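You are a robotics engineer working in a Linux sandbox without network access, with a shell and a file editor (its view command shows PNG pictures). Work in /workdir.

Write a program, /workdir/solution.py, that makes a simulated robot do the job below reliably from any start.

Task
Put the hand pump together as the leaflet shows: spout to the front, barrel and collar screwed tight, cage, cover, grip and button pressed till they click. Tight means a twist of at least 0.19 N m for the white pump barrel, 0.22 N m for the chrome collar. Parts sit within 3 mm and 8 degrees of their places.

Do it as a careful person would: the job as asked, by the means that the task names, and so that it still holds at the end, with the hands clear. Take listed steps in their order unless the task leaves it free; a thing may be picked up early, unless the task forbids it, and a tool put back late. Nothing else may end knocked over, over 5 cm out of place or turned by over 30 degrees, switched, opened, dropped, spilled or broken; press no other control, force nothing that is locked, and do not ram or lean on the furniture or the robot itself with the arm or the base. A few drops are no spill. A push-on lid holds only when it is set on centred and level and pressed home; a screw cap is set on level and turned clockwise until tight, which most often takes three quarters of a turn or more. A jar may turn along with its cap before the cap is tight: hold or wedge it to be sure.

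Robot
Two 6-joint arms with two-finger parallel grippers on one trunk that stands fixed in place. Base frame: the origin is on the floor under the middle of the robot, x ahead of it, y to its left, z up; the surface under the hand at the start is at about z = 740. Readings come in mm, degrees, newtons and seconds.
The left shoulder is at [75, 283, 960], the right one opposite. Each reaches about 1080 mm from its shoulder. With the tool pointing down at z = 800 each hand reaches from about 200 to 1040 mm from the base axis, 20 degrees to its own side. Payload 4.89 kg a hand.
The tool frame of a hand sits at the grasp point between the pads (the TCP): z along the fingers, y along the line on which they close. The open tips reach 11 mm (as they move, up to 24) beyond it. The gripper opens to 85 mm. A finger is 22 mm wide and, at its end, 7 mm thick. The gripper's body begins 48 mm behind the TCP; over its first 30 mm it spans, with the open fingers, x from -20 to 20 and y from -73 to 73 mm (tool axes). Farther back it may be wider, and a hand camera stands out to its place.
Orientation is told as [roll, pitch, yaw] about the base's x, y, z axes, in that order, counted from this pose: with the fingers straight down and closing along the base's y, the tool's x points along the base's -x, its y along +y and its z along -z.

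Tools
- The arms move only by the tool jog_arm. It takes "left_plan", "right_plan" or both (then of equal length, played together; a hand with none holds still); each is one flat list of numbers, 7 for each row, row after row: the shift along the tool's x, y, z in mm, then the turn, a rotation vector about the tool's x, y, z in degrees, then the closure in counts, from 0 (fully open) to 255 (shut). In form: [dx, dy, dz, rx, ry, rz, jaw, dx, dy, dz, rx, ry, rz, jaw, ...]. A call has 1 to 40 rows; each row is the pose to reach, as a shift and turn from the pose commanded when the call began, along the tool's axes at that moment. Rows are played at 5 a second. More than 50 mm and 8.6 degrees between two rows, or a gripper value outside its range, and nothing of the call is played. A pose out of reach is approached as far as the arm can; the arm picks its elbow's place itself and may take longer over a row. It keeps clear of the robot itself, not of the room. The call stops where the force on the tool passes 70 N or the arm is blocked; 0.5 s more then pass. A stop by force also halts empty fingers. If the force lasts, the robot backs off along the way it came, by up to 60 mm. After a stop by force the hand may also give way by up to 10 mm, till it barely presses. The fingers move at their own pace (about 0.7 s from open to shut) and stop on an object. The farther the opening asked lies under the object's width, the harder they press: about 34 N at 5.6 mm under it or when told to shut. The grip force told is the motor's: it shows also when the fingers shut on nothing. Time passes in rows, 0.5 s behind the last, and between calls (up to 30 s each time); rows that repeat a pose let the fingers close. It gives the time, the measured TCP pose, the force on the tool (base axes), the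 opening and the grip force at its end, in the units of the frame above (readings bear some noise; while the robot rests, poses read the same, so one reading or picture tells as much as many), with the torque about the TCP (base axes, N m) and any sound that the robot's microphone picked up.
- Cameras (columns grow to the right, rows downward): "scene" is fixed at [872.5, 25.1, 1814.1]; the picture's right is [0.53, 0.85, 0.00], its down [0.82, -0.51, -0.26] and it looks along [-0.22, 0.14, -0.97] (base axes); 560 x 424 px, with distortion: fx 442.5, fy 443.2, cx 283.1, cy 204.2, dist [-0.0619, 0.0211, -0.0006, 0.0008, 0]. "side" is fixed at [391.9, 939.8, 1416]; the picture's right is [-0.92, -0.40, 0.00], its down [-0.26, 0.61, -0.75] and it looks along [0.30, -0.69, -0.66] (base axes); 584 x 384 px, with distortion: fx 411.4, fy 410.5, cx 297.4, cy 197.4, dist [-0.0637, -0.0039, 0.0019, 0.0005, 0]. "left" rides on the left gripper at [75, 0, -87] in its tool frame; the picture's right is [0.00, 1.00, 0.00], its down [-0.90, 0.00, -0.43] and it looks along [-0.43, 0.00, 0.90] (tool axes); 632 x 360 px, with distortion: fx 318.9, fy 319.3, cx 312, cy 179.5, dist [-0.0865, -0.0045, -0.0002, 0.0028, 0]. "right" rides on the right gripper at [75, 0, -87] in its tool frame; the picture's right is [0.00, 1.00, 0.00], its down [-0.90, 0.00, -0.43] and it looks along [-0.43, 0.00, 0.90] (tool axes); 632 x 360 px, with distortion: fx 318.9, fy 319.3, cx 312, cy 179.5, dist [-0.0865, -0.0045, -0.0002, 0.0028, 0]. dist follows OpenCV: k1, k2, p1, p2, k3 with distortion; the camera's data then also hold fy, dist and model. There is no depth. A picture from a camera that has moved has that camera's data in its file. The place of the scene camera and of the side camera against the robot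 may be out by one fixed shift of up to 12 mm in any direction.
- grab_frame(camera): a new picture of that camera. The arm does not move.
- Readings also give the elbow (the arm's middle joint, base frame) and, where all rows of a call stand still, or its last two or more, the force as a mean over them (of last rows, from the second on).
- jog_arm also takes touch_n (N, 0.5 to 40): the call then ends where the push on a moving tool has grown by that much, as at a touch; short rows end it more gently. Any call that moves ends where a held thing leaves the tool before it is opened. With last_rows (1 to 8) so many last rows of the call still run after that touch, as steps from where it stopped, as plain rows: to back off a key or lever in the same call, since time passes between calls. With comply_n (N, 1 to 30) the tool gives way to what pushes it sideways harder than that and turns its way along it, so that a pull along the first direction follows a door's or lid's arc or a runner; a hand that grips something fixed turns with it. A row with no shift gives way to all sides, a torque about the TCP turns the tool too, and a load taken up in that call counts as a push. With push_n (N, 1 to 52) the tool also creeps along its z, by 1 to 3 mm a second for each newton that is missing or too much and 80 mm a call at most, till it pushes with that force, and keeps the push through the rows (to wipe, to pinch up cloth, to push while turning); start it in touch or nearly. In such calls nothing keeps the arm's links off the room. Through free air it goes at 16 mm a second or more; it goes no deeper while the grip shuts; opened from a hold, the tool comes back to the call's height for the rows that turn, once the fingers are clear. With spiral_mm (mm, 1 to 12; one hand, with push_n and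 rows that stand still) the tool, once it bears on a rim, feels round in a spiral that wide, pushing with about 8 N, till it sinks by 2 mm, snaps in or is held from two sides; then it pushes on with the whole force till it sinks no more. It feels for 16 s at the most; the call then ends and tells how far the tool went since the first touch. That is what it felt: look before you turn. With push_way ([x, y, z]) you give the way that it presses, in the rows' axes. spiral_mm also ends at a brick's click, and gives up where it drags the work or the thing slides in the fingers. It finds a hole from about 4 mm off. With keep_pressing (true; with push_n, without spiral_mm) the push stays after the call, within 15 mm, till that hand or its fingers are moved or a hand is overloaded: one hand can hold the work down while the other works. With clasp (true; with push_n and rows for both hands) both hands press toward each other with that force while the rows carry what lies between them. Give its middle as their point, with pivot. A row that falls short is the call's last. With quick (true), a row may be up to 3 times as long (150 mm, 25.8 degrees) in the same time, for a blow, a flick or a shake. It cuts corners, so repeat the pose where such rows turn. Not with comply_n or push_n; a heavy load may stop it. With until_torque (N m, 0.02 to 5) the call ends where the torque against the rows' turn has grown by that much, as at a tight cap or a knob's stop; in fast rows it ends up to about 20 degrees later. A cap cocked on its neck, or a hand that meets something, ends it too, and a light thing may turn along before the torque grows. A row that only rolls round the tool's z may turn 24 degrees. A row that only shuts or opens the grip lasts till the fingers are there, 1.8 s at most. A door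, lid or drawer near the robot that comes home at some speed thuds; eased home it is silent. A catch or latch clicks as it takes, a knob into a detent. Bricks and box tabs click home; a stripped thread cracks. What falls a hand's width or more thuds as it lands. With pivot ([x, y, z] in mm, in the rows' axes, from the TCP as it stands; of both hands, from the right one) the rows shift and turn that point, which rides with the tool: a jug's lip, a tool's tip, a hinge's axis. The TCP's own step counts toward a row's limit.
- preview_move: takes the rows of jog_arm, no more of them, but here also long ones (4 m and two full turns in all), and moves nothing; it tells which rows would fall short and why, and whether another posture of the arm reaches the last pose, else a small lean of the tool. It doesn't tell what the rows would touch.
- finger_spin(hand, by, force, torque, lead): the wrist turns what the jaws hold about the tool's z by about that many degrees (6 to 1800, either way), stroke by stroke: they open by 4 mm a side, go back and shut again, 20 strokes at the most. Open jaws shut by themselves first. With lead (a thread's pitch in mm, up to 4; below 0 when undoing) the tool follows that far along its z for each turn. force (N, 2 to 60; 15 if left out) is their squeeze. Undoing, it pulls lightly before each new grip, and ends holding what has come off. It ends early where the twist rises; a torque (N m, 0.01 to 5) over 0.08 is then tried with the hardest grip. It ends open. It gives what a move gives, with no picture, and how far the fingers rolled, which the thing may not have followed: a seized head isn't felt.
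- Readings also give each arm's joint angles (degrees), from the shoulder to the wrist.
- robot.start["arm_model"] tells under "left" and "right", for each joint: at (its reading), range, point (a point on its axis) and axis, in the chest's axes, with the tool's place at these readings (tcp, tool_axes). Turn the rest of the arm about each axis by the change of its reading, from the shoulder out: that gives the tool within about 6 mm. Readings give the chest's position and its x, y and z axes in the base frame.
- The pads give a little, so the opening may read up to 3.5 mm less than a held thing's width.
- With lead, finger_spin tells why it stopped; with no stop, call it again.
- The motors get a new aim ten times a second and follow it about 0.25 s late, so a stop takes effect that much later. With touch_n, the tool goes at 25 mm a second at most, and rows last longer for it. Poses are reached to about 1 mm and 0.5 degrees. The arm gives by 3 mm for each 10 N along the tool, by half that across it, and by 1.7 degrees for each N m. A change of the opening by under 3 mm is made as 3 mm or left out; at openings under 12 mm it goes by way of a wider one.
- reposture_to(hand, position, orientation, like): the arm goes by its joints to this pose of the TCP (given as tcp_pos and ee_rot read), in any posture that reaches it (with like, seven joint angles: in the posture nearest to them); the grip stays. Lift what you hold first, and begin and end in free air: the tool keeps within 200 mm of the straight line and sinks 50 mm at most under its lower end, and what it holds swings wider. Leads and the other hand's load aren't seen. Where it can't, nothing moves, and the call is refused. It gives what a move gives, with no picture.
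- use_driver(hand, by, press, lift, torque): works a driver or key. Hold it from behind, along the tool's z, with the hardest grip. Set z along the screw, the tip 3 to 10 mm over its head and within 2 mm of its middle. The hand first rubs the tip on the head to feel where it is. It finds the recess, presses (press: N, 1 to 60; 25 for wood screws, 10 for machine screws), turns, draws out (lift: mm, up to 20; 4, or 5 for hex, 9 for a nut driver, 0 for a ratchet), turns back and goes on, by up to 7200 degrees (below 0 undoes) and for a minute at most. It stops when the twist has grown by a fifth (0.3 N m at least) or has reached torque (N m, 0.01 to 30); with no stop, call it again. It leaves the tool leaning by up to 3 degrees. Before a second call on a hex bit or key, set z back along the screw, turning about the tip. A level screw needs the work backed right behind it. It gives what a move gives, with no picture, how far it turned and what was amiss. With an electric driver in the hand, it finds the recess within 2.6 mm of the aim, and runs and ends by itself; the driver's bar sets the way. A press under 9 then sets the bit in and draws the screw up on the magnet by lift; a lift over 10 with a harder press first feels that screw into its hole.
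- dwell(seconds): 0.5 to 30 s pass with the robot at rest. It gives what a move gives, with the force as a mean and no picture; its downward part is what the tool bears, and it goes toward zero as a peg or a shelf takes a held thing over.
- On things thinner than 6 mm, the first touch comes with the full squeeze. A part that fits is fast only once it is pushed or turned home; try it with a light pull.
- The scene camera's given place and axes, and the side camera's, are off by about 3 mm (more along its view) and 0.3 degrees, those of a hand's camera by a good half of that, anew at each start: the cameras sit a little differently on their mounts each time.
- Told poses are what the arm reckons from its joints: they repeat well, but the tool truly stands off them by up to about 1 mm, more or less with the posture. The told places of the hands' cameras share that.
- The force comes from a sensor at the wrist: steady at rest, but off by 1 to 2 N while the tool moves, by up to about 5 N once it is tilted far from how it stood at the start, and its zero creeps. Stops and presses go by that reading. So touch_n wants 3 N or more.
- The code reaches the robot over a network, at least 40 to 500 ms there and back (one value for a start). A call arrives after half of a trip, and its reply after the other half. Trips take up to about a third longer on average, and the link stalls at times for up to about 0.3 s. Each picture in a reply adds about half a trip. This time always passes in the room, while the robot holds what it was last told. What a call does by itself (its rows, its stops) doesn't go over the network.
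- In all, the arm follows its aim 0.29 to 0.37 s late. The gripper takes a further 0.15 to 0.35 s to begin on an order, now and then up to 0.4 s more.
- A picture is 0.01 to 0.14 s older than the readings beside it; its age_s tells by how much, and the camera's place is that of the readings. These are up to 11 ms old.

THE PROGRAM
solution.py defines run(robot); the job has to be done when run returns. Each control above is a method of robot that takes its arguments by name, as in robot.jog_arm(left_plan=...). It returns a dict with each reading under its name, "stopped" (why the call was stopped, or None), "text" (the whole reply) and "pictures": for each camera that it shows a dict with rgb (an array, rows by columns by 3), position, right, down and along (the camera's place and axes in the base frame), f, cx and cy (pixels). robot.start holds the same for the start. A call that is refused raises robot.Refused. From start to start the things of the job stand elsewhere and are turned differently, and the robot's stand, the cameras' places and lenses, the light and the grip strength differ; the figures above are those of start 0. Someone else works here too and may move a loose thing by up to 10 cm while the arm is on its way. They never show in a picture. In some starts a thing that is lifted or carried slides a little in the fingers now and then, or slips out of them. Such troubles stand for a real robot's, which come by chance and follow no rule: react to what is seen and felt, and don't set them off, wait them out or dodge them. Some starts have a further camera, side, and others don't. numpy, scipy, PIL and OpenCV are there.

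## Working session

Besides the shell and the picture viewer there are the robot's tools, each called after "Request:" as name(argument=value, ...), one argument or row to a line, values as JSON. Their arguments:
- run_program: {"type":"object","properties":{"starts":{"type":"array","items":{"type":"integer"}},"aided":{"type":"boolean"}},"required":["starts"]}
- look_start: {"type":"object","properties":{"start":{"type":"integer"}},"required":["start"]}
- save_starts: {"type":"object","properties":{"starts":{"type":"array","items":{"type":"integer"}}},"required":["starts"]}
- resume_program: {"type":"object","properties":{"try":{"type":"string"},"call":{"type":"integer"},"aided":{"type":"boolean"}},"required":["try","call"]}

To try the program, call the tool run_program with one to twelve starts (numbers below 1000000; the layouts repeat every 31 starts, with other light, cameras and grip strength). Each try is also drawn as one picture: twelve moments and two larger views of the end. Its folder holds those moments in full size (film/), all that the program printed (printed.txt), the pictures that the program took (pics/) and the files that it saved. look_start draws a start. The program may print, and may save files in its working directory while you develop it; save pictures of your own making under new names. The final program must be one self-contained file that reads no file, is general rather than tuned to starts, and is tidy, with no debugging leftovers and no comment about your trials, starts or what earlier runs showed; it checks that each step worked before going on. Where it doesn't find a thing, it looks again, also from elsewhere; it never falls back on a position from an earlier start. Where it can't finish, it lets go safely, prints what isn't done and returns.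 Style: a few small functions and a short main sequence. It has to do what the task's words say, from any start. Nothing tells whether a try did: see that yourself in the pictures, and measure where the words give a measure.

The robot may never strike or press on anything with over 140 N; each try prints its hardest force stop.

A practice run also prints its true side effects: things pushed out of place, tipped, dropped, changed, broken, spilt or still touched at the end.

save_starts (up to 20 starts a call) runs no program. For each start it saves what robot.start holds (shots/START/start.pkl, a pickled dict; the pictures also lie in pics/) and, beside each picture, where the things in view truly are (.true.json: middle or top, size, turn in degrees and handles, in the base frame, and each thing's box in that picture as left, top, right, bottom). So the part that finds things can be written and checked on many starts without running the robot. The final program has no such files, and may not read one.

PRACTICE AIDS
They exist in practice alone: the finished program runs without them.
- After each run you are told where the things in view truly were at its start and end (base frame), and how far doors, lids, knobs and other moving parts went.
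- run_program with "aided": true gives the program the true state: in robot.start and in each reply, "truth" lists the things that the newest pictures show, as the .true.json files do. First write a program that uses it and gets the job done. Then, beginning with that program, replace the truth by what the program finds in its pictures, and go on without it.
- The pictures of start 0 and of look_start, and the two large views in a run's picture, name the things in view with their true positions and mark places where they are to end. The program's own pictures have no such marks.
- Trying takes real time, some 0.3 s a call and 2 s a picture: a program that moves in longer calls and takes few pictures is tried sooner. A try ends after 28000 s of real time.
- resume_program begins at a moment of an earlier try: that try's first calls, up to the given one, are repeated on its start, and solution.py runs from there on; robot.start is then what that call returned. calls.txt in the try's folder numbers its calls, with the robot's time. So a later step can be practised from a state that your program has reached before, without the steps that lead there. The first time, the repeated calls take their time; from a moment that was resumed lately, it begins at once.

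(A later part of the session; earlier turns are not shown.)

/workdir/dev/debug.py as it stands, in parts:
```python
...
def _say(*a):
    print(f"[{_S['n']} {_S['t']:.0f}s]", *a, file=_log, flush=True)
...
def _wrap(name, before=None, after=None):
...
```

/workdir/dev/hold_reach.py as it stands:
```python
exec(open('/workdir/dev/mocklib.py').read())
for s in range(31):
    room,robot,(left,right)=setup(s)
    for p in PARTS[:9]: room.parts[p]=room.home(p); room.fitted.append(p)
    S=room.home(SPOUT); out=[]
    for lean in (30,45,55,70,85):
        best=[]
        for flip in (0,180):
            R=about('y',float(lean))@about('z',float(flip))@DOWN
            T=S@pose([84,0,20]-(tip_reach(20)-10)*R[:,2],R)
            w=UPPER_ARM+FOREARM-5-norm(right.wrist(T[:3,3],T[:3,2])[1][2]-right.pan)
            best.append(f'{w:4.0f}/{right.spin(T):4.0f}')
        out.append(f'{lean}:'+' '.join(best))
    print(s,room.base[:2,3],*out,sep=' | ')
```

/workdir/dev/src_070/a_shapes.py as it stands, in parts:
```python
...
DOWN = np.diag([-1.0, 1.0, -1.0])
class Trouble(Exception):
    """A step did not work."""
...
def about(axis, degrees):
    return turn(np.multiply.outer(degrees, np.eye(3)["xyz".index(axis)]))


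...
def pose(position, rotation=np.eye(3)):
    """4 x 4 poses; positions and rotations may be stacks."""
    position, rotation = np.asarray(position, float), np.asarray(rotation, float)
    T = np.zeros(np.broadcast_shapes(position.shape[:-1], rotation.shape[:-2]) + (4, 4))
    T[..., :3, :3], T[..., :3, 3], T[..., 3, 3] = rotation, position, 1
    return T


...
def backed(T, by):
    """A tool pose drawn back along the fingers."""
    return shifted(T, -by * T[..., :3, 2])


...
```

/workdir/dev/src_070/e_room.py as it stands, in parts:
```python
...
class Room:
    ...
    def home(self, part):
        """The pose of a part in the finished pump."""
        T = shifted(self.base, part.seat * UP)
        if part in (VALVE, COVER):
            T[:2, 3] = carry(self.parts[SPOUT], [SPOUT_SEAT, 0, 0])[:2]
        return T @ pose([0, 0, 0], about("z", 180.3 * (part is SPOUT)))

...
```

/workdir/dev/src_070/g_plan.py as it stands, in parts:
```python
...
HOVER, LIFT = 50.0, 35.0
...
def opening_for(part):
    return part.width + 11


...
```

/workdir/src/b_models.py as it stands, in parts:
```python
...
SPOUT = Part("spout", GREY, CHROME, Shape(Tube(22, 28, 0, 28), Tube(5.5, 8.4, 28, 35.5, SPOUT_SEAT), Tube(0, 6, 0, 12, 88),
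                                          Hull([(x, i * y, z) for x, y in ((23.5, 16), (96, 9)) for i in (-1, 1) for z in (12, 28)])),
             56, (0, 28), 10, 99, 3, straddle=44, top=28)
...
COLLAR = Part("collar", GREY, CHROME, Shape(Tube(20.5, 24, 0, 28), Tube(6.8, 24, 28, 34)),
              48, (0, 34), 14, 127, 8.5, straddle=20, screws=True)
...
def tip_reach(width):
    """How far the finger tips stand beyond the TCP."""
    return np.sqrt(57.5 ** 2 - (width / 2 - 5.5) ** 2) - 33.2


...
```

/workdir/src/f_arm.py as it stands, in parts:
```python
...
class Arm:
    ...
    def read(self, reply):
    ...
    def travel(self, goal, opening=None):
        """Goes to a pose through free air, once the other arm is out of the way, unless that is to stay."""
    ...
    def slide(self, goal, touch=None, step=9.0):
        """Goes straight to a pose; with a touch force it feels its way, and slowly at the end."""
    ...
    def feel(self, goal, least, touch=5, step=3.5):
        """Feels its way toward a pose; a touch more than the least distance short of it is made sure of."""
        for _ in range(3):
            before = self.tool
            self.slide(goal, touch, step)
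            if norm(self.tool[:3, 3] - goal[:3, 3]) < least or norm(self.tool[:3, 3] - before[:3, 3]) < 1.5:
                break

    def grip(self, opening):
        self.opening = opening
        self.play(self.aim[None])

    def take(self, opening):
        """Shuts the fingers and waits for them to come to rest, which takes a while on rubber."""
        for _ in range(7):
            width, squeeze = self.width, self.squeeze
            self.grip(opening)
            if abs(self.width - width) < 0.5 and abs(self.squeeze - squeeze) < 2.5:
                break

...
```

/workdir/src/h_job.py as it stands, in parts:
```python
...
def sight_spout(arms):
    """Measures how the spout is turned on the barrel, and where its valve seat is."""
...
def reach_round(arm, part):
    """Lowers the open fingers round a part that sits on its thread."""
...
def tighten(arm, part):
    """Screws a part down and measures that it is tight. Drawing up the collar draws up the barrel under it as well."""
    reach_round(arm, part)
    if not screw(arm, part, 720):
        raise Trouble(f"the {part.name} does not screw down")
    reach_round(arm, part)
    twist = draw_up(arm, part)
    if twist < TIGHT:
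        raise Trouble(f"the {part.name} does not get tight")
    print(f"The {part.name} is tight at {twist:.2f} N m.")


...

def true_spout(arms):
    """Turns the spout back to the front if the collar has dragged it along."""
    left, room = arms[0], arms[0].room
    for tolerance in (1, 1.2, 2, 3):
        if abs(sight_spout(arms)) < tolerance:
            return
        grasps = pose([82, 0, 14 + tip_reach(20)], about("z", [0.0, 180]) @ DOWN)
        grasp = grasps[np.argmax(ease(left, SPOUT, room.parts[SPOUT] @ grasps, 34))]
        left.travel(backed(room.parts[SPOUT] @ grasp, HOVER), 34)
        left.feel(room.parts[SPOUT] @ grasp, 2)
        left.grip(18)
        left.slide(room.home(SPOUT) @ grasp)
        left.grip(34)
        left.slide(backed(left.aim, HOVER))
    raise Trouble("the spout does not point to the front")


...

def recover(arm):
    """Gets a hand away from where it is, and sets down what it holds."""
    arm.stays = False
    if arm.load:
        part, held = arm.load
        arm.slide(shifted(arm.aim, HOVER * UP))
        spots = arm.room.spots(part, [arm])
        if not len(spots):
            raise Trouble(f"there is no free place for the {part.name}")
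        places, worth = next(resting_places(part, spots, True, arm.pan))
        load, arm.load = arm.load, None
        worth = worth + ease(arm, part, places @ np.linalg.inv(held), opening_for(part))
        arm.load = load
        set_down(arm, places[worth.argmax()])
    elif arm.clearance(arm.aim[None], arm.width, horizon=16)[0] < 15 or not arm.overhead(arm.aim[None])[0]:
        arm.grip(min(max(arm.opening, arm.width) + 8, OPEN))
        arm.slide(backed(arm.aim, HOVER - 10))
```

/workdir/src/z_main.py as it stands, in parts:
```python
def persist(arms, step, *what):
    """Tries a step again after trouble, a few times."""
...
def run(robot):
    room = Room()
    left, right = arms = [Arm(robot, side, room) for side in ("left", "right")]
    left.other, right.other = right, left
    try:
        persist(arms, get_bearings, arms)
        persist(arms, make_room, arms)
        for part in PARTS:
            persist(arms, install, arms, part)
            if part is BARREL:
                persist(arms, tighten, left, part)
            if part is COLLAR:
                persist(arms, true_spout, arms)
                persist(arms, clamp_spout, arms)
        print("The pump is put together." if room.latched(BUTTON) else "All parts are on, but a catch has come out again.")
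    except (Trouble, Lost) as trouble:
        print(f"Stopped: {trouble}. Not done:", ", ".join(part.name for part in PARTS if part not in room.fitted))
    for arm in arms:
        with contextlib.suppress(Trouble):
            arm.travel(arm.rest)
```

```bash
cd /workdir; cp -r src dev/src_082; python3 - <<'EOF'
import re
p='src/h_job.py'; s=open(p).read()
a=s.index('def true_spout(arms):'); b=s.index('def recover(arm):')
new='''def hold_spout(arm):
    """Pinches the spout's end from a slant, which leaves room for the other hand, and tells the grasp."""
    R = about("y", 50.0) @ about("z", 180.0) @ DOWN
    grasp = pose([84, 0, 20] - (tip_reach(20) - 10) * R[:, 2], R)
    arm.travel(backed(arm.room.parts[SPOUT] @ grasp, HOVER), 40)
    arm.feel(arm.room.parts[SPOUT] @ grasp, 2)
    arm.take(10)
    if not arm.holds or abs(arm.width - 22) > 4:
        raise Trouble("the fingers did not get the spout")
    return grasp


def clamp_spout(arms, astray):
    """The right hand keeps the spout to the front while the left one tightens the collar; a spout astray is freed first."""
    (left, right), room = arms, arms[0].room
    reach_round(left, COLLAR)
    left.stays = right.stays = True
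    grasp = hold_spout(right)
    if astray:
        left.take(COLLAR.width - 14)
        left.slide(left.aim @ pose([0, 0, 0], about("z", -45.0)))
        left.grip(opening_for(COLLAR) + 6)
    left.slide(backed(left.aim, HOVER - 10))
    right.slide(room.home(SPOUT) @ grasp)
    tighten(left, COLLAR)
    right.grip(40)
    right.slide(backed(right.aim, HOVER))
    left.stays = right.stays = False


def finish_collar(arms):
    """Gets the collar tight, and sees that the spout then points to the front."""
    off = sight_spout(arms)
    for tolerance in (2, 2.5, 3.5, 5):
        clamp_spout(arms, abs(off) > 2)
        off = sight_spout(arms)
        if abs(off) < tolerance:
            return
    raise Trouble("the spout does not stay to the front")


'''
s=s[:a]+new+s[b:]
s=s.replace('''"""Screws a part down and measures that it is tight. Drawing up the collar draws up the barrel under it as well."""''','''"""Screws a part down and measures that it is tight."""''')
open(p,'w').write(s)
p='src/z_main.py'; s=open(p).read()
s=s.replace('''                persist(arms, true_spout, arms)
                persist(arms, clamp_spout, arms)
''','''                persist(arms, finish_collar, arms)
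''')
open(p,'w').write(s)
EOF
cat > dev/t_hold.py <<'EOF'
# logs true yaws round the held tightening
def _yaws(arm):
    arm.robot.grab_frame(camera='scene'); t=_S['truth']
    return [t.get(k,{}).get('yaw') for k in ('barrel','gasket','spout','collar')]
_wrap('hold_spout', lambda arm: _say('YAWS before hold', _yaws(arm)), lambda r, arm: _say('YAWS held', _yaws(arm)))
_wrap('clamp_spout', None, lambda r, arms, *a: _say('YAWS clamped', _yaws(arms[0])))
_wrap('screw', lambda arm, part, by: _say('YAWS screw', part.name, by, _yaws(arm)), lambda r, arm, part, by: _say('YAWS screwed', r, _yaws(arm)))
EOF
python3 dev/build.py debug t_hold; python3 dev/hold_reach.py | cut -c1-90
```

```text
1924 lines
0 | [745.3 228.7] | 30: 108/-140  108/  40 | 45: 134/-143  134/  37 | 55: 139/-147  139/  
1 | [796.1 181.3] | 30: 113/-145  113/  35 | 45: 141/-148  141/  32 | 55: 147/-152  147/  
2 | [796.9  78.3] | 30: 187/-151  187/  29 | 45: 217/-154  217/  26 | 55: 225/-157  225/  
3 | [847.  179.2] | 30:  80/-147   80/  33 | 45: 109/-150  109/  30 | 55: 116/-154  116/  
4 | [796.7 229.9] | 30:  76/-143   76/  37 | 45: 102/-146  102/  34 | 55: 109/-150  109/  
5 | [742.8 229.8] | 30: 109/-140  109/  40 | 45: 134/-143  134/  37 | 55: 140/-147  140/  
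6 | [846.8 179.8] | 30:  80/-147   80/  33 | 45: 108/-150  108/  30 | 55: 116/-154  116/  
7 | [743.5  78.6] | 30: 225/-149  225/  31 | 45: 254/-151  254/  29 | 55: 261/-155  261/  
8 | [743.9 229.5] | 30: 109/-140  109/  40 | 45: 134/-143  134/  37 | 55: 140/-147  140/  
9 | [795.5 179.5] | 30: 115/-145  115/  35 | 45: 143/-148  143/  32 | 55: 149/-152  149/  
10 | [745.5  78.1] | 30: 223/-149  223/  31 | 45: 253/-151  253/  29 | 55: 260/-155  260/ 
11 | [795.1 129.3] | 30: 152/-148  152/  32 | 45: 181/-151  181/  29 | 55: 188/-154  188/ 
12 | [795.7 130.7] | 30: 151/-148  151/  32 | 45: 180/-151  180/  29 | 55: 187/-154  187/ 
13 | [793.3 180.3] | 30: 116/-145  116/  35 | 45: 144/-148  144/  32 | 55: 150/-152  150/ 
14 | [846.2 279.8] | 30:   6/-143    6/  37 | 45:  32/-146   32/  34 | 55:  39/-150   39/ 
15 | [794.7 128.5] | 30: 153/-148  153/  32 | 45: 182/-151  182/  29 | 55: 189/-154  189/ 
16 | [796.4 127.1] | 30: 152/-148  152/  32 | 45: 181/-151  181/  29 | 55: 188/-154  188/ 
17 | [744.4 178.1] | 30: 149/-143  149/  37 | 45: 176/-146  176/  34 | 55: 182/-150  182/ 
18 | [795.1  78.5] | 30: 187/-151  187/  29 | 45: 218/-153  218/  27 | 55: 225/-157  225/ 
19 | [794.7 228.4] | 30:  78/-142   78/  38 | 45: 104/-145  104/  35 | 55: 111/-150  111/ 
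20 | [744.4 279.7] | 30:  67/-138   67/  42 | 45:  92/-141   92/  39 | 55:  97/-145   97/ 
21 | [742.7 228.5] | 30: 110/-140  110/  40 | 45: 135/-143  135/  37 | 55: 141/-147  141/ 
22 | [795.3  78.1] | 30: 188/-151  188/  29 | 45: 218/-154  218/  26 | 55: 226/-157  226/ 
23 | [744.1 279.4] | 30:  68/-138   68/  42 | 45:  92/-141   92/  39 | 55:  98/-145   98/ 
24 | [793.6 180.1] | 30: 116/-145  116/  35 | 45: 143/-148  143/  32 | 55: 150/-152  150/ 
25 | [743.5  79. ] | 30: 225/-149  225/  31 | 45: 254/-151  254/  29 | 55: 261/-155  261/ 
26 | [793.5 278.4] | 30:  39/-140   39/  40 | 45:  64/-143   64/  37 | 55:  70/-147   70/ 
27 | [795.6 130.3] | 30: 151/-148  151/  32 | 45: 180/-151  180/  29 | 55: 187/-154  187/ 
28 | [795.9 280.2] | 30:  36/-140   36/  40 | 45:  62/-143   62/  37 | 55:  68/-147   68/ 
29 | [795.3 128.9] | 30: 152/-148  152/  32 | 45: 181/-151  181/  29 | 55: 188/-154  188/ 
30 | [796.3 179.4] | 30: 115/-145  115/  35 | 45: 143/-148  143/  32 | 55: 150/-152  150/ 
```

```bash
cd /workdir; grep -n "def hold_spout\|def clamp_spout\|def finish_collar\|true_spout\|reset_spout" solution.py src/*.py; ls runs | tail -5
```

```text
solution.py:1701:def hold_spout(arm):
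solution.py:1713:def clamp_spout(arms, astray):
solution.py:1731:def finish_collar(arms):
src/h_job.py:353:def hold_spout(arm):
src/h_job.py:365:def clamp_spout(arms, astray):
src/h_job.py:383:def finish_collar(arms):
082_start18
082_start19
082_start2
082_start3
082_start7
```

Request:
run_program(
  starts=[14,20,25,26,28,7,6,18],
  aided=true,
)

```text
start 14: the program ran to its end; ended at 1369 s after 587 calls; force stops 0; side effects: none; picture: runs/083_start14/film.png
truly, at the start (base frame, mm): blue valve ball middle [713.0, 216.0, 748.0], turned 96.0 degrees; black gasket middle [868.0, -74.0, 750.0], turned 15.0 degrees; chrome spout middle [790.0, 589.0, 758.0], turned 85.0 degrees; green outlet valve middle [673.0, 131.0, 749.0], turned 54.0 degrees; orange plunger middle [1046.0, 129.0, 789.0], turned -133.0 degrees; grey guide bush middle [934.0, 20.0, 756.0], turned 16.0 degrees; red rod seal middle [1007.0, 262.0, 742.0], turned -40.0 degrees; yellow ball cage middle [739.0, 45.0, 759.0], turned -90.0 degrees; white pump barrel middle [813.0, 481.0, 767.0], turned -146.0 degrees; chrome valve cover middle [801.0, -93.0, 755.0], turned 94.0 degrees; chrome collar middle [874.0, 120.0, 765.0], turned -90.0 degrees; black ribbed grip middle [713.0, 450.0, 750.0], turned -105.0 degrees; grey grip button middle [879.0, 40.0, 763.0], turned -90.0 degrees
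truly, at the end (base frame, mm): blue valve ball middle [844.0, 280.0, 809.0], turned 105.0 degrees; black gasket middle [845.0, 279.0, 837.0], turned 27.0 degrees; chrome spout middle [810.0, 279.0, 857.0], turned -90.0 degrees; green outlet valve middle [788.0, 280.0, 876.0], turned 65.0 degrees; orange plunger middle [845.0, 280.0, 871.0], turned -123.0 degrees; grey guide bush middle [844.0, 280.0, 881.0], turned 20.0 degrees; yellow ball cage middle [844.0, 280.0, 811.0], turned -75.0 degrees; white pump barrel middle [844.0, 280.0, 835.0], turned 84.0 degrees; chrome valve cover middle [789.0, 279.0, 879.0], turned 125.0 degrees; chrome collar middle [844.0, 280.0, 884.0], turned -119.0 degrees; black ribbed grip middle [845.0, 280.0, 918.0], turned -114.0 degrees; grey grip button middle [845.0, 280.0, 930.0], turned -75.0 degrees
The barrel is tight at 0.52 N m.
The collar is tight at 0.49 N m.
The pump is put together.

start 20: the program ran to its end; ended at 1299 s after 540 calls; force stops 0; side effects: none; picture: runs/083_start20/film.png
truly, at the start (base frame, mm): blue valve ball middle [565.0, 11.0, 748.0], turned -116.0 degrees; black gasket middle [840.0, 252.0, 742.0], turned 166.0 degrees; chrome spout middle [667.0, 640.0, 758.0], turned -102.0 degrees; green outlet valve middle [578.0, 73.0, 749.0], turned -64.0 degrees; orange plunger middle [657.0, -105.0, 789.0], turned 170.0 degrees; grey guide bush middle [901.0, 49.0, 753.0], turned -19.0 degrees; red rod seal middle [665.0, 214.0, 742.0], turned 25.0 degrees; yellow ball cage middle [639.0, 45.0, 759.0], turned -90.0 degrees; white pump barrel middle [677.0, 429.0, 785.0], turned -81.0 degrees; chrome valve cover middle [730.0, -101.0, 752.0], turned 1.0 degrees;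 chrome collar middle [774.0, 120.0, 765.0], turned -90.0 degrees; black ribbed grip middle [633.0, 520.0, 750.0], turned 76.0 degrees; grey grip button middle [779.0, 40.0, 763.0], turned -90.0 degrees; hand pump leaflet middle [887.0, 521.0, 873.0], turned -88.0 degrees; small draining board middle [744.0, 45.0, 750.0], turned -90.0 degrees
truly, at the end (base frame, mm): blue valve ball middle [744.0, 280.0, 809.0], turned -95.0 degrees; black gasket middle [744.0, 281.0, 837.0], turned -133.0 degrees; chrome spout middle [709.0, 279.0, 857.0], turned -91.0 degrees; green outlet valve middle [688.0, 280.0, 876.0], turned -40.0 degrees; orange plunger middle [744.0, 280.0, 871.0], turned -164.0 degrees; grey guide bush middle [744.0, 280.0, 881.0], turned -33.0 degrees; red rod seal middle [744.0, 280.0, 892.0], turned 15.0 degrees; yellow ball cage middle [744.0, 280.0, 811.0], turned -75.0 degrees; white pump barrel middle [744.0, 280.0, 835.0], turned -87.0 degrees; chrome valve cover middle [688.0, 280.0, 879.0], turned 119.0 degrees; chrome collar middle [744.0, 280.0, 884.0], turned -102.0 degrees; black ribbed grip middle [744.0, 280.0, 918.0], turned 55.0 degrees; grey grip button middle [745.0, 280.0, 930.0], turned -76.0 degrees; white hose elbow middle [689.0, 799.0, 769.0], turned -90.0 degrees; hand pump leaflet middle [887.0, 521.0, 873.0], turned -88.0 degrees; red outlet valve middle [629.0, 845.0, 758.0], turned -90.0 degrees
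The barrel is tight at 0.56 N m.
The collar is tight at 0.58 N m.
The pump is put together.

start 25: the program ran to its end; ended at 1543 s after 663 calls; force stops 0; side effects: none; picture: runs/083_start25/film.png
truly, at the start (base frame, mm): blue valve ball middle [837.0, -255.0, 756.0], turned 44.0 degrees; black gasket middle [879.0, -143.0, 750.0], turned -8.0 degrees; chrome spout middle [695.0, 364.0, 758.0], turned -63.0 degrees; green outlet valve middle [756.0, -257.0, 757.0], turned -69.0 degrees; orange plunger middle [931.0, 37.0, 789.0], turned -161.0 degrees; grey guide bush middle [937.0, -256.0, 748.0], turned -138.0 degrees; red rod seal middle [850.0, -174.0, 750.0], turned 127.0 degrees; yellow ball cage middle [634.0, -154.0, 759.0], turned -89.0 degrees; white pump barrel middle [721.0, 203.0, 767.0], turned -41.0 degrees; chrome valve cover middle [705.0, -233.0, 759.0], turned -89.0 degrees; chrome collar middle [767.0, -76.0, 765.0], turned -89.0 degrees; black ribbed grip middle [602.0, 180.0, 750.0], turned -31.0 degrees; grey grip button middle [774.0, -156.0, 763.0], turned -89.0 degrees; small draining board middle [739.0, -152.0, 750.0], turned -89.0 degrees; hand pump leaflet middle [890.0, 325.0, 873.0], turned -89.0 degrees
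truly, at the end (base frame, mm): blue valve ball middle [744.0, 80.0, 809.0], turned 4.0 degrees; black gasket middle [744.0, 80.0, 837.0], turned 10.0 degrees; chrome spout middle [710.0, 80.0, 857.0], turned -89.0 degrees; green outlet valve middle [688.0, 80.0, 876.0], turned -41.0 degrees; orange plunger middle [745.0, 80.0, 871.0], turned -156.0 degrees; grey guide bush middle [744.0, 80.0, 881.0], turned -93.0 degrees; red rod seal middle [745.0, 80.0, 892.0], turned 165.0 degrees; yellow ball cage middle [744.0, 80.0, 811.0], turned -52.0 degrees; white pump barrel middle [744.0, 80.0, 835.0], turned 70.0 degrees; chrome valve cover middle [688.0, 80.0, 879.0], turned -65.0 degrees; chrome collar middle [744.0, 80.0, 884.0], turned -91.0 degrees; black ribbed grip middle [745.0, 80.0, 918.0], turned -19.0 degrees; grey grip button middle [745.0, 80.0, 929.0], turned -77.0 degrees; red outlet valve middle [629.0, 645.0, 758.0], turned -90.0 degrees; white hose elbow middle [689.0, 599.0, 769.0], turned -90.0 degrees; blue inlet valve middle [629.0, 700.0, 758.0], turned -90.0 degrees
The barrel is tight at 0.60 N m.
The collar is tight at 0.60 N m.
The pump is put together.

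start 26: the program ran to its end; ended at 1435 s after 556 calls; force stops 0; side effects: none; picture: runs/083_start26/film.png
truly, at the start (base frame, mm): blue valve ball middle [678.0, 291.0, 748.0], turned 70.0 degrees; black gasket middle [962.0, 99.0, 747.0], turned -26.0 degrees; chrome spout middle [764.0, 549.0, 758.0], turned -93.0 degrees; green outlet valve middle [752.0, 156.0, 757.0], turned 123.0 degrees; orange plunger middle [715.0, 235.0, 789.0], turned 85.0 degrees; grey guide bush middle [753.0, -107.0, 748.0], turned 176.0 degrees; red rod seal middle [839.0, 184.0, 742.0], turned 15.0 degrees; yellow ball cage middle [689.0, 45.0, 759.0], turned -90.0 degrees; white pump barrel middle [774.0, 434.0, 767.0], turned -134.0 degrees; chrome valve cover middle [759.0, -35.0, 759.0], turned -90.0 degrees; chrome collar middle [824.0, 120.0, 765.0], turned -90.0 degrees; black ribbed grip middle [673.0, 412.0, 750.0], turned 148.0 degrees; grey grip button middle [812.0, 21.0, 760.0], turned -113.0 degrees; small draining board middle [794.0, 45.0, 750.0], turned -90.0 degrees
truly, at the end (base frame, mm): blue valve ball middle [794.0, 280.0, 809.0], turned 67.0 degrees; black gasket middle [794.0, 281.0, 837.0], turned -36.0 degrees; chrome spout middle [759.0, 279.0, 857.0], turned -89.0 degrees; green outlet valve middle [737.0, 279.0, 876.0], turned 138.0 degrees; orange plunger middle [795.0, 280.0, 871.0], turned 74.0 degrees; grey guide bush middle [794.0, 280.0, 881.0], turned -156.0 degrees; red rod seal middle [794.0, 280.0, 892.0], turned -74.0 degrees; yellow ball cage middle [794.0, 280.0, 811.0], turned -63.0 degrees; white pump barrel middle [794.0, 280.0, 835.0], turned 54.0 degrees; chrome valve cover middle [737.0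, 279.0, 879.0], turned -66.0 degrees; chrome collar middle [794.0, 280.0, 884.0], turned -126.0 degrees; black ribbed grip middle [795.0, 280.0, 918.0], turned 136.0 degrees; grey grip button middle [795.0, 280.0, 929.0], turned -34.0 degrees; white hose elbow middle [739.0, 799.0, 769.0], turned -90.0 degrees
The barrel is tight at 0.62 N m.
The collar is tight at 0.53 N m.
The pump is put together.

start 28: the program ran to its end; ended at 1400 s after 587 calls; force stops 0; side effects: none; picture: runs/083_start28/film.png
truly, at the start (base frame, mm): blue valve ball middle [609.0, 4.0, 748.0], turned 84.0 degrees; black gasket middle [713.0, 324.0, 742.0], turned -108.0 degrees; chrome spout middle [718.0, 599.0, 758.0], turned -106.0 degrees; green outlet valve middle [816.0, -27.0, 757.0], turned -141.0 degrees; orange plunger middle [982.0, 57.0, 789.0], turned 24.0 degrees; grey guide bush middle [734.0, -89.0, 753.0], turned -66.0 degrees; red rod seal middle [892.0, 242.0, 742.0], turned -158.0 degrees; yellow ball cage middle [689.0, 45.0, 759.0], turned -90.0 degrees; white pump barrel middle [746.0, 426.0, 785.0], turned -99.0 degrees; chrome valve cover middle [768.0, -15.0, 759.0], turned 95.0 degrees; chrome collar middle [824.0, 120.0, 765.0], turned -90.0 degrees; black ribbed grip middle [654.0, 499.0, 750.0], turned 129.0 degrees; grey grip button middle [829.0, 40.0, 763.0], turned -90.0 degrees; hand pump leaflet middle [938.0, 523.0, 873.0], turned -87.0 degrees; small draining board middle [794.0, 45.0, 750.0], turned -90.0 degrees
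truly, at the end (base frame, mm): blue valve ball middle [794.0, 280.0, 809.0], turned 109.0 degrees; black gasket middle [794.0, 281.0, 837.0], turned -129.0 degrees; chrome spout middle [759.0, 279.0, 857.0], turned -90.0 degrees; green outlet valve middle [738.0, 279.0, 876.0], turned -117.0 degrees; orange plunger middle [794.0, 280.0, 871.0], turned 34.0 degrees; grey guide bush middle [794.0, 280.0, 881.0], turned -17.0 degrees; red rod seal middle [794.0, 280.0, 892.0], turned 170.0 degrees; yellow ball cage middle [794.0, 280.0, 811.0], turned -69.0 degrees; white pump barrel middle [794.0, 280.0, 835.0], turned -107.0 degrees; chrome valve cover middle [738.0, 280.0, 879.0], turned 121.0 degrees; chrome collar middle [794.0, 280.0, 884.0], turned -119.0 degrees; black ribbed grip middle [794.0, 280.0, 918.0], turned 107.0 degrees; grey grip button middle [794.0, 280.0, 929.0], turned -76.0 degrees; white hose elbow middle [739.0, 799.0, 769.0], turned -90.0 degrees
The barrel is tight at 0.58 N m.
the spout slipped out of the fingers
The collar is tight at 0.56 N m.
The pump is put together.

start 7: the program ran to its end; ended at 1441 s after 595 calls; force stops 0; side effects: none; picture: runs/083_start7/film.png
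truly, at the start (base frame, mm): blue valve ball middle [832.0, -264.0, 756.0], turned 101.0 degrees; black gasket middle [890.0, 7.0, 742.0], turned -83.0 degrees; chrome spout middle [655.0, 388.0, 758.0], turned -77.0 degrees; green outlet valve middle [735.0, -252.0, 757.0], turned 148.0 degrees; orange plunger middle [911.0, -163.0, 789.0], turned 41.0 degrees; grey guide bush middle [605.0, -266.0, 756.0], turned 84.0 degrees; red rod seal middle [657.0, -6.0, 742.0], turned -42.0 degrees; yellow ball cage middle [600.0, -181.0, 759.0], turned -45.0 degrees; white pump barrel middle [668.0, 193.0, 785.0], turned -83.0 degrees; chrome valve cover middle [671.0, -211.0, 759.0], turned 37.0 degrees; chrome collar middle [738.0, -105.0, 765.0], turned 96.0 degrees; black ribbed grip middle [642.0, 294.0, 750.0], turned -134.0 degrees; grey grip button middle [749.0, -164.0, 763.0], turned -90.0 degrees; small draining board middle [714.0, -159.0, 750.0], turned -90.0 degrees; hand pump leaflet middle [878.0, 330.0, 873.0], turned -86.0 degrees
truly, at the end (base frame, mm): black gasket middle [745.0, 80.0, 837.0], turned -64.0 degrees; chrome spout middle [710.0, 80.0, 857.0], turned -89.0 degrees; green outlet valve middle [688.0, 80.0, 876.0], turned 175.0 degrees; orange plunger middle [745.0, 80.0, 871.0], turned 69.0 degrees; grey guide bush middle [744.0, 80.0, 881.0], turned 131.0 degrees; red rod seal middle [744.0, 80.0, 892.0], turned -23.0 degrees; yellow ball cage middle [744.0, 80.0, 811.0], turned -4.0 degrees; white pump barrel middle [744.0, 80.0, 835.0], turned -69.0 degrees; chrome valve cover middle [688.0, 80.0, 879.0], turned 79.0 degrees; chrome collar middle [744.0, 80.0, 884.0], turned 85.0 degrees; black ribbed grip middle [745.0, 80.0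, 918.0], turned -128.0 degrees; grey grip button middle [745.0, 80.0, 929.0], turned -55.0 degrees; red outlet valve middle [629.0, 645.0, 758.0], turned -90.0 degrees; white hose elbow middle [689.0, 599.0, 769.0], turned -90.0 degrees; blue inlet valve middle [629.0, 700.0, 758.0], turned -90.0 degrees; brass thumb nut middle [689.0, 675.0, 755.0], turned -90.0 degrees
The barrel is tight at 0.59 N m.
the fingers did not get the seal
the fingers met something on their way to the seal
The collar is tight at 0.50 N m.
The pump is put together.

start 6: the program ran to its end; ended at 1690 s after 711 calls; force stops 1, the hardest at 70 N; side effects: none; picture: runs/083_start6/film.png
truly, at the start (base frame, mm): blue valve ball middle [721.0, 316.0, 748.0], turned 54.0 degrees; black gasket middle [716.0, 73.0, 748.0], turned -13.0 degrees; chrome spout middle [726.0, 515.0, 758.0], turned -97.0 degrees; green outlet valve middle [944.0, 141.0, 749.0], turned -155.0 degrees; orange plunger middle [1028.0, -132.0, 789.0], turned 165.0 degrees; grey guide bush middle [741.0, 159.0, 748.0], turned 157.0 degrees; red rod seal middle [861.0, -118.0, 750.0], turned -40.0 degrees; yellow ball cage middle [723.0, -61.0, 759.0], turned -92.0 degrees; white pump barrel middle [817.0, 291.0, 767.0], turned 10.0 degrees; chrome valve cover middle [775.0, -160.0, 759.0], turned -165.0 degrees; chrome collar middle [860.0, 9.0, 765.0], turned -92.0 degrees; black ribbed grip middle [702.0, 429.0, 750.0], turned -116.0 degrees; grey grip button middle [862.0, -71.0, 763.0], turned -92.0 degrees
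truly, at the end (base frame, mm): blue valve ball middle [844.0, 180.0, 809.0], turned 48.0 degrees; black gasket middle [844.0, 181.0, 837.0], turned 48.0 degrees; chrome spout middle [809.0, 180.0, 857.0], turned -90.0 degrees; green outlet valve middle [788.0, 180.0, 876.0], turned -175.0 degrees; grey guide bush middle [844.0, 180.0, 881.0], turned 161.0 degrees; red rod seal middle [844.0, 180.0, 892.0], turned 22.0 degrees; yellow ball cage middle [844.0, 180.0, 811.0], turned -65.0 degrees; white pump barrel middle [844.0, 180.0, 835.0], turned 100.0 degrees; chrome valve cover middle [787.0, 180.0, 879.0], turned -142.0 degrees; chrome collar middle [844.0, 180.0, 884.0], turned -124.0 degrees; black ribbed grip middle [845.0, 180.0, 918.0], turned -128.0 degrees; grey grip button middle [845.0, 180.0, 929.0], turned -79.0 degrees; red outlet valve middle [729.0, 745.0, 758.0], turned -90.0 degrees; white hose elbow middle [789.0, 699.0, 769.0], turned -90.0 degrees; blue inlet valve middle [729.0, 800.0, 758.0], turned -90.0 degrees
The barrel is tight at 0.61 N m.
the fingers did not get the seal
the fingers did not get the seal
The collar is tight at 0.52 N m.
The pump is put together.

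start 18: the program ran to its end; ended at 1663 s after 707 calls; force stops 0; side effects: hp button on the floor; picture: runs/083_start18/film.png
truly, at the start (base frame, mm): blue valve ball middle [905.0, 32.0, 748.0], turned -8.0 degrees; black gasket middle [918.0, -25.0, 749.0], turned -95.0 degrees; chrome spout middle [715.0, 452.0, 758.0], turned 150.0 degrees; green outlet valve middle [626.0, -137.0, 749.0], turned 159.0 degrees; orange plunger middle [848.0, -253.0, 797.0], turned -7.0 degrees; grey guide bush middle [1003.0, -120.0, 748.0], turned -15.0 degrees; red rod seal middle [663.0, 160.0, 742.0], turned -73.0 degrees; yellow ball cage middle [689.0, -155.0, 759.0], turned -90.0 degrees; white pump barrel middle [780.0, 189.0, 785.0], turned -77.0 degrees; chrome valve cover middle [753.0, -185.0, 759.0], turned 52.0 degrees; chrome collar middle [815.0, -95.0, 765.0], turned -87.0 degrees; black ribbed grip middle [659.0, 252.0, 750.0], turned -127.0 degrees; grey grip button middle [829.0, -160.0, 763.0], turned -90.0 degrees; hand pump leaflet middle [942.0, 288.0, 873.0], turned -88.0 degrees; white hose elbow middle [739.0, 599.0, 769.0], turned -90.0 degrees; small draining board middle [794.0, -155.0, 750.0], turned -90.0 degrees
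truly, at the end (base frame, mm): blue valve ball middle [794.0, 80.0, 809.0], turned -41.0 degrees; black gasket middle [794.0, 79.0, 837.0], turned 163.0 degrees; chrome spout middle [760.0, 80.0, 857.0], turned -89.0 degrees; green outlet valve middle [738.0, 80.0, 876.0], turned -165.0 degrees; orange plunger middle [795.0, 80.0, 871.0], turned 11.0 degrees; grey guide bush middle [794.0, 80.0, 881.0], turned 13.0 degrees; red rod seal middle [795.0, 80.0, 892.0], turned -53.0 degrees; yellow ball cage middle [794.0, 80.0, 811.0], turned -56.0 degrees; white pump barrel middle [794.0, 80.0, 835.0], turned -77.0 degrees; chrome valve cover middle [738.0, 80.0, 879.0], turned 112.0 degrees; chrome collar middle [794.0, 80.0, 884.0], turned -94.0 degrees; black ribbed grip middle [795.0, 80.0, 918.0], turned -130.0 degrees; grey grip button middle [386.0, -414.0, 16.0], turned 103.0 degrees; red outlet valve middle [679.0, 645.0, 758.0], turned -90.0 degrees; white hose elbow middle [739.0, 599.0, 769.0], turned -90.0 degrees; blue inlet valve middle [679.0, 700.0, 758.0], turned -90.0 degrees
The barrel is tight at 0.48 N m.
The collar is tight at 0.48 N m.
the button slipped out of the fingers
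the button slipped out of the fingers
Stopped: the button is nowhere to be seen. Not done: button
```

```bash
cd /workdir; for d in runs/083_*; do echo "== $d"; grep -E "YAWS (before|held|clamped|screw collar|screwed)|spout yaw" $d/log.txt | tail -9 | sed 's/\[[0-9]* [0-9]*s\] //' | tr '\n' ';' | sed 's/YAWS //g; s/seat \[[^]]*\]//g' | cut -c1-520; echo; done; echo; grep -n -B6 -A4 "force on the tool\|70 N" runs/083_start6/log.txt | cut -c1-230 | head -30
```

```text
== runs/083_start14
screw collar 980 [83.0, 26.0, -89.0, -73.0];screwed False [83.0, 26.0, -91.0, 27.0];spout yaw -1.2  -91.0;before hold [83.0, 26.0, -91.0, 27.0];held [83.0, 26.0, -91.0, 27.0];screw collar 720 [83.0, 27.0, -90.0, 27.0];screwed True [84.0, 27.0, -90.0, -119.0];clamped [84.0, 27.0, -90.0, -119.0];spout yaw -0.5  -90.0;

== runs/083_start18
screw collar 980 [-77.0, 163.0, -90.0, -57.0];screwed False [-77.0, 163.0, -93.0, 133.0];spout yaw -2.9  -93.0;before hold [-77.0, 163.0, -93.0, 133.0];held [-77.0, 163.0, -93.0, 133.0];screw collar 720 [-77.0, 163.0, -89.0, 179.0];screwed True [-77.0, 163.0, -89.0, -94.0];clamped [-77.0, 163.0, -89.0, -94.0];spout yaw 0.0  -89.0;

== runs/083_start20
screw collar 980 [-87.0, -133.0, -89.0, -75.0];screwed False [-87.0, -133.0, -92.0, 25.0];spout yaw -2.1  -92.0;before hold [-87.0, -133.0, -92.0, 25.0];held [-87.0, -133.0, -93.0, 25.0];screw collar 720 [-87.0, -133.0, -90.0, 70.0];screwed True [-87.0, -133.0, -90.0, -102.0];clamped [-87.0, -133.0, -91.0, -103.0];spout yaw -0.8  -91.0;

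== runs/083_start25
screw collar 980 [70.0, 10.0, -90.0, -59.0];screwed False [70.0, 10.0, -91.0, 40.0];spout yaw -1.3  -91.0;before hold [70.0, 10.0, -91.0, 40.0];held [70.0, 10.0, -91.0, 40.0];screw collar 720 [70.0, 10.0, -89.0, 40.0];screwed True [70.0, 10.0, -89.0, -91.0];clamped [70.0, 10.0, -89.0, -91.0];spout yaw -0.1  -89.0;

== runs/083_start26
screw collar 980 [54.0, -36.0, -90.0, -84.0];screwed False [54.0, -36.0, -92.0, 17.0];spout yaw -1.6  -92.0;before hold [54.0, -36.0, -92.0, 17.0];held [54.0, -36.0, -91.0, 17.0];screw collar 720 [54.0, -36.0, -89.0, 17.0];screwed True [55.0, -35.0, -89.0, -125.0];clamped [54.0, -36.0, -89.0, -126.0];spout yaw 0.6  -89.0;

== runs/083_start28
screw collar 980 [-107.0, -130.0, -89.0, -83.0];screwed False [-107.0, -130.0, -91.0, 17.0];spout yaw -1.3  -91.0;before hold [-107.0, -130.0, -91.0, 17.0];held [-107.0, -130.0, -91.0, 17.0];screw collar 720 [-107.0, -129.0, -90.0, 17.0];screwed True [-106.0, -129.0, -90.0, -118.0];clamped [-107.0, -129.0, -90.0, -119.0];spout yaw -0.6  -90.0;

== runs/083_start6
screw collar 980 [100.0, 48.0, -90.0, -77.0];screwed False [100.0, 48.0, -91.0, 25.0];spout yaw -1.1  -91.0;before hold [100.0, 48.0, -91.0, 25.0];held [100.0, 48.0, -91.0, 25.0];screw collar 720 [100.0, 48.0, -90.0, 25.0];screwed True [101.0, 48.0, -90.0, -124.0];clamped [100.0, 48.0, -90.0, -125.0];spout yaw -0.7  -90.0;

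== runs/083_start7
screw collar 980 [-69.0, -63.0, -90.0, 133.0];screwed False [-69.0, -63.0, -91.0, -127.0];spout yaw -1.6  -91.0;before hold [-69.0, -63.0, -91.0, -127.0];held [-69.0, -63.0, -91.0, -127.0];screw collar 720 [-69.0, -63.0, -89.0, -127.0];screwed True [-68.0, -63.0, -89.0, 85.0];clamped [-69.0, -64.0, -89.0, 85.0];spout yaw 0.0  -89.0;


68-[81 173s]      . jog l 1  [740.7 159.5 766.2] [ -0.3  -0.2 -12.1] F [ 0.5 -0.1 -0.3] w 36.4 46.6 tz 0.01 
69-[82 175s]      . jog l 4  [740.5 159.6 801. ] [ -0.3  -0.2 -12.1] F [ 0.6 -0.5 -0.9] w 36.4 46.8 tz -0.01 
70-[82 175s] set_down left [698. 252. 740.] tilt 0
71-[83 178s]      . jog l 10  [698.4 251.8 801.7] [  0.    0.  -14.9] F [ 0.6 -0.7  0.1] w 36.4 46.6 tz -0.01 
72-[84 178s]   hold bush at [698.1 251.9 783.3] tilt 0.2 err [ 0.1 -0.1  0.3] true tilt 0 changed [0. 0. 0. 0. 0. 0.]
73-[85 179s]      . jog l 3  [698.5 251.9 780.2] [  0.    0.  -14.9] F [ 1.  -0.2  0.4] w 36.4 46.8 tz 0.02 
74:[86 181s]      . jog l 5 {'touch_n': 4} [698.2 251.9 766.3] [  0.    0.  -14.9] F [ 2.3 -0.2 -0.2] w 36.4 47.0 tz 0.04 stopped in row 5 (left hand): the force on the tool changed by as much as was asked; the commanded pose now 
75-[87 183s]      . jog l 1  [698.2 251.9 766.2] [  0.    0.  -14.9] F [ 1.9 -0.3 -0.3] w 44.8 0.1 tz 0.03 
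76-[88 184s]      . jog l 3  [698.2 252.1 806.3] [  0.    0.  -14.9] F [ 1.  -0.5 -0.5] w 44.8 0.0 tz 0.01 
77-[88 184s] ==== INSTALL ball last jog_arm
78-[89 187s]      . jog l 10  [719.8 316.7 817.8] [0.  0.  0.1] F [ 0.8 -0.3  0.4] w 84.8 0.1 tz 0.02 
--
90-[101 214s]      . jog l 1  [720.2 316.8 768.5] [ 0.  -0.1  6. ] F [ 1.1 -0.3 -0.3] w 16.0 47.8 tz 0.01 
91-[102 216s]      . jog l 4  [720.5 316.3 803.9] [ 0.  -0.1  6. ] F [ 0.9 -0.9  0.1] w 16.0 47.9 tz 0.0 
92-[102 216s] seat ball
93-[103 223s]      . jog l 34  [843.7 180.4 859.4] [-0.2 -0.2  0.3] F [ 0.4 -0.3 -0.1] w 16.0 47.1 tz 0.02 
94-[104 223s]   hold ball at [844.4 180.3 838.8] tilt 0.2 err [ 0.4  0.3 -0.2] true tilt 0 changed [0. 0. 0. 0. 0. 0.]
95-[105 225s]      . jog l 3  [843.7 180.3 842.4] [-0.2 -0.2  0.3] F [-0.2 -0.1  0.4] w 16.0 48.0 tz 0.02 
96:[106 227s]      . jog l 6 {'touch_n': 5} [843.  180.5 829.2] [-0.2 -0.2  0.3] F [ 0.2  0.  -0.1] w 16.0 48.1 tz 0.01 stopped in row 6 (left hand): the force on the tool changed by as much as was asked; the commanded pose now li
97-[106 227s] seated ball [-0.3 -0.1 -0.3]
98-[107 228s]      . jog l 1  [843.  180.4 829.1] [ 0.3 -0.3  0.3] F [ 0.5 -0.4 -0.3] w 23.9 0.0 tz 0.01 
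99-[108 230s]      . jog l 3  [843.1 180.4 869.2] [ 0.3 -0.3  0.3] F [ 0.7 -0.3 -0.4] w 23.9 0.0 tz 0.01 
100-[109 231s]      . jog l 3  [844.  180.2 864.8] [-0.1  0.3 -0.2] F [ 0.  -0.5  0.1] w 0.0 37.7 tz 0.01 
101-[110 232s]      . jog l 2  [844.3 181.3 852.4] [-0.1  0.4 -0.2] F [ 0.3 -1.   0.9] w 0.0 37.9 tz 0.01 
102:[111 235s]      . jog l 6 {'touch_n': 7} [844.5 180.7 840.8] [-0.1  0.3 -0.2] F [ 0.7 -0.9  1.3] w 0.0 38.4 tz 0.01 stopped in row 6 (left hand): the force on the tool changed by as much as was asked; the commanded pose now li
103-[112 236s]      . jog l 2  [844.3 180.9 864.1] [-0.1  0.4 -0.2] F [ 0.1 -0.3 -0.4] w 0.0 37.4 tz 0.01 
104-[112 236s] PUSHED ball 0.3 clicked False
105-[112 236s] ==== INSTALL cage last jog_arm
106-[113 240s]      . jog l 13  [723.8 -60.9 828.1] [ -0.1  -0.1 -14.7] F [1.1 0.3 0.7] w 84.8 0.0 tz 0.02 
--
```

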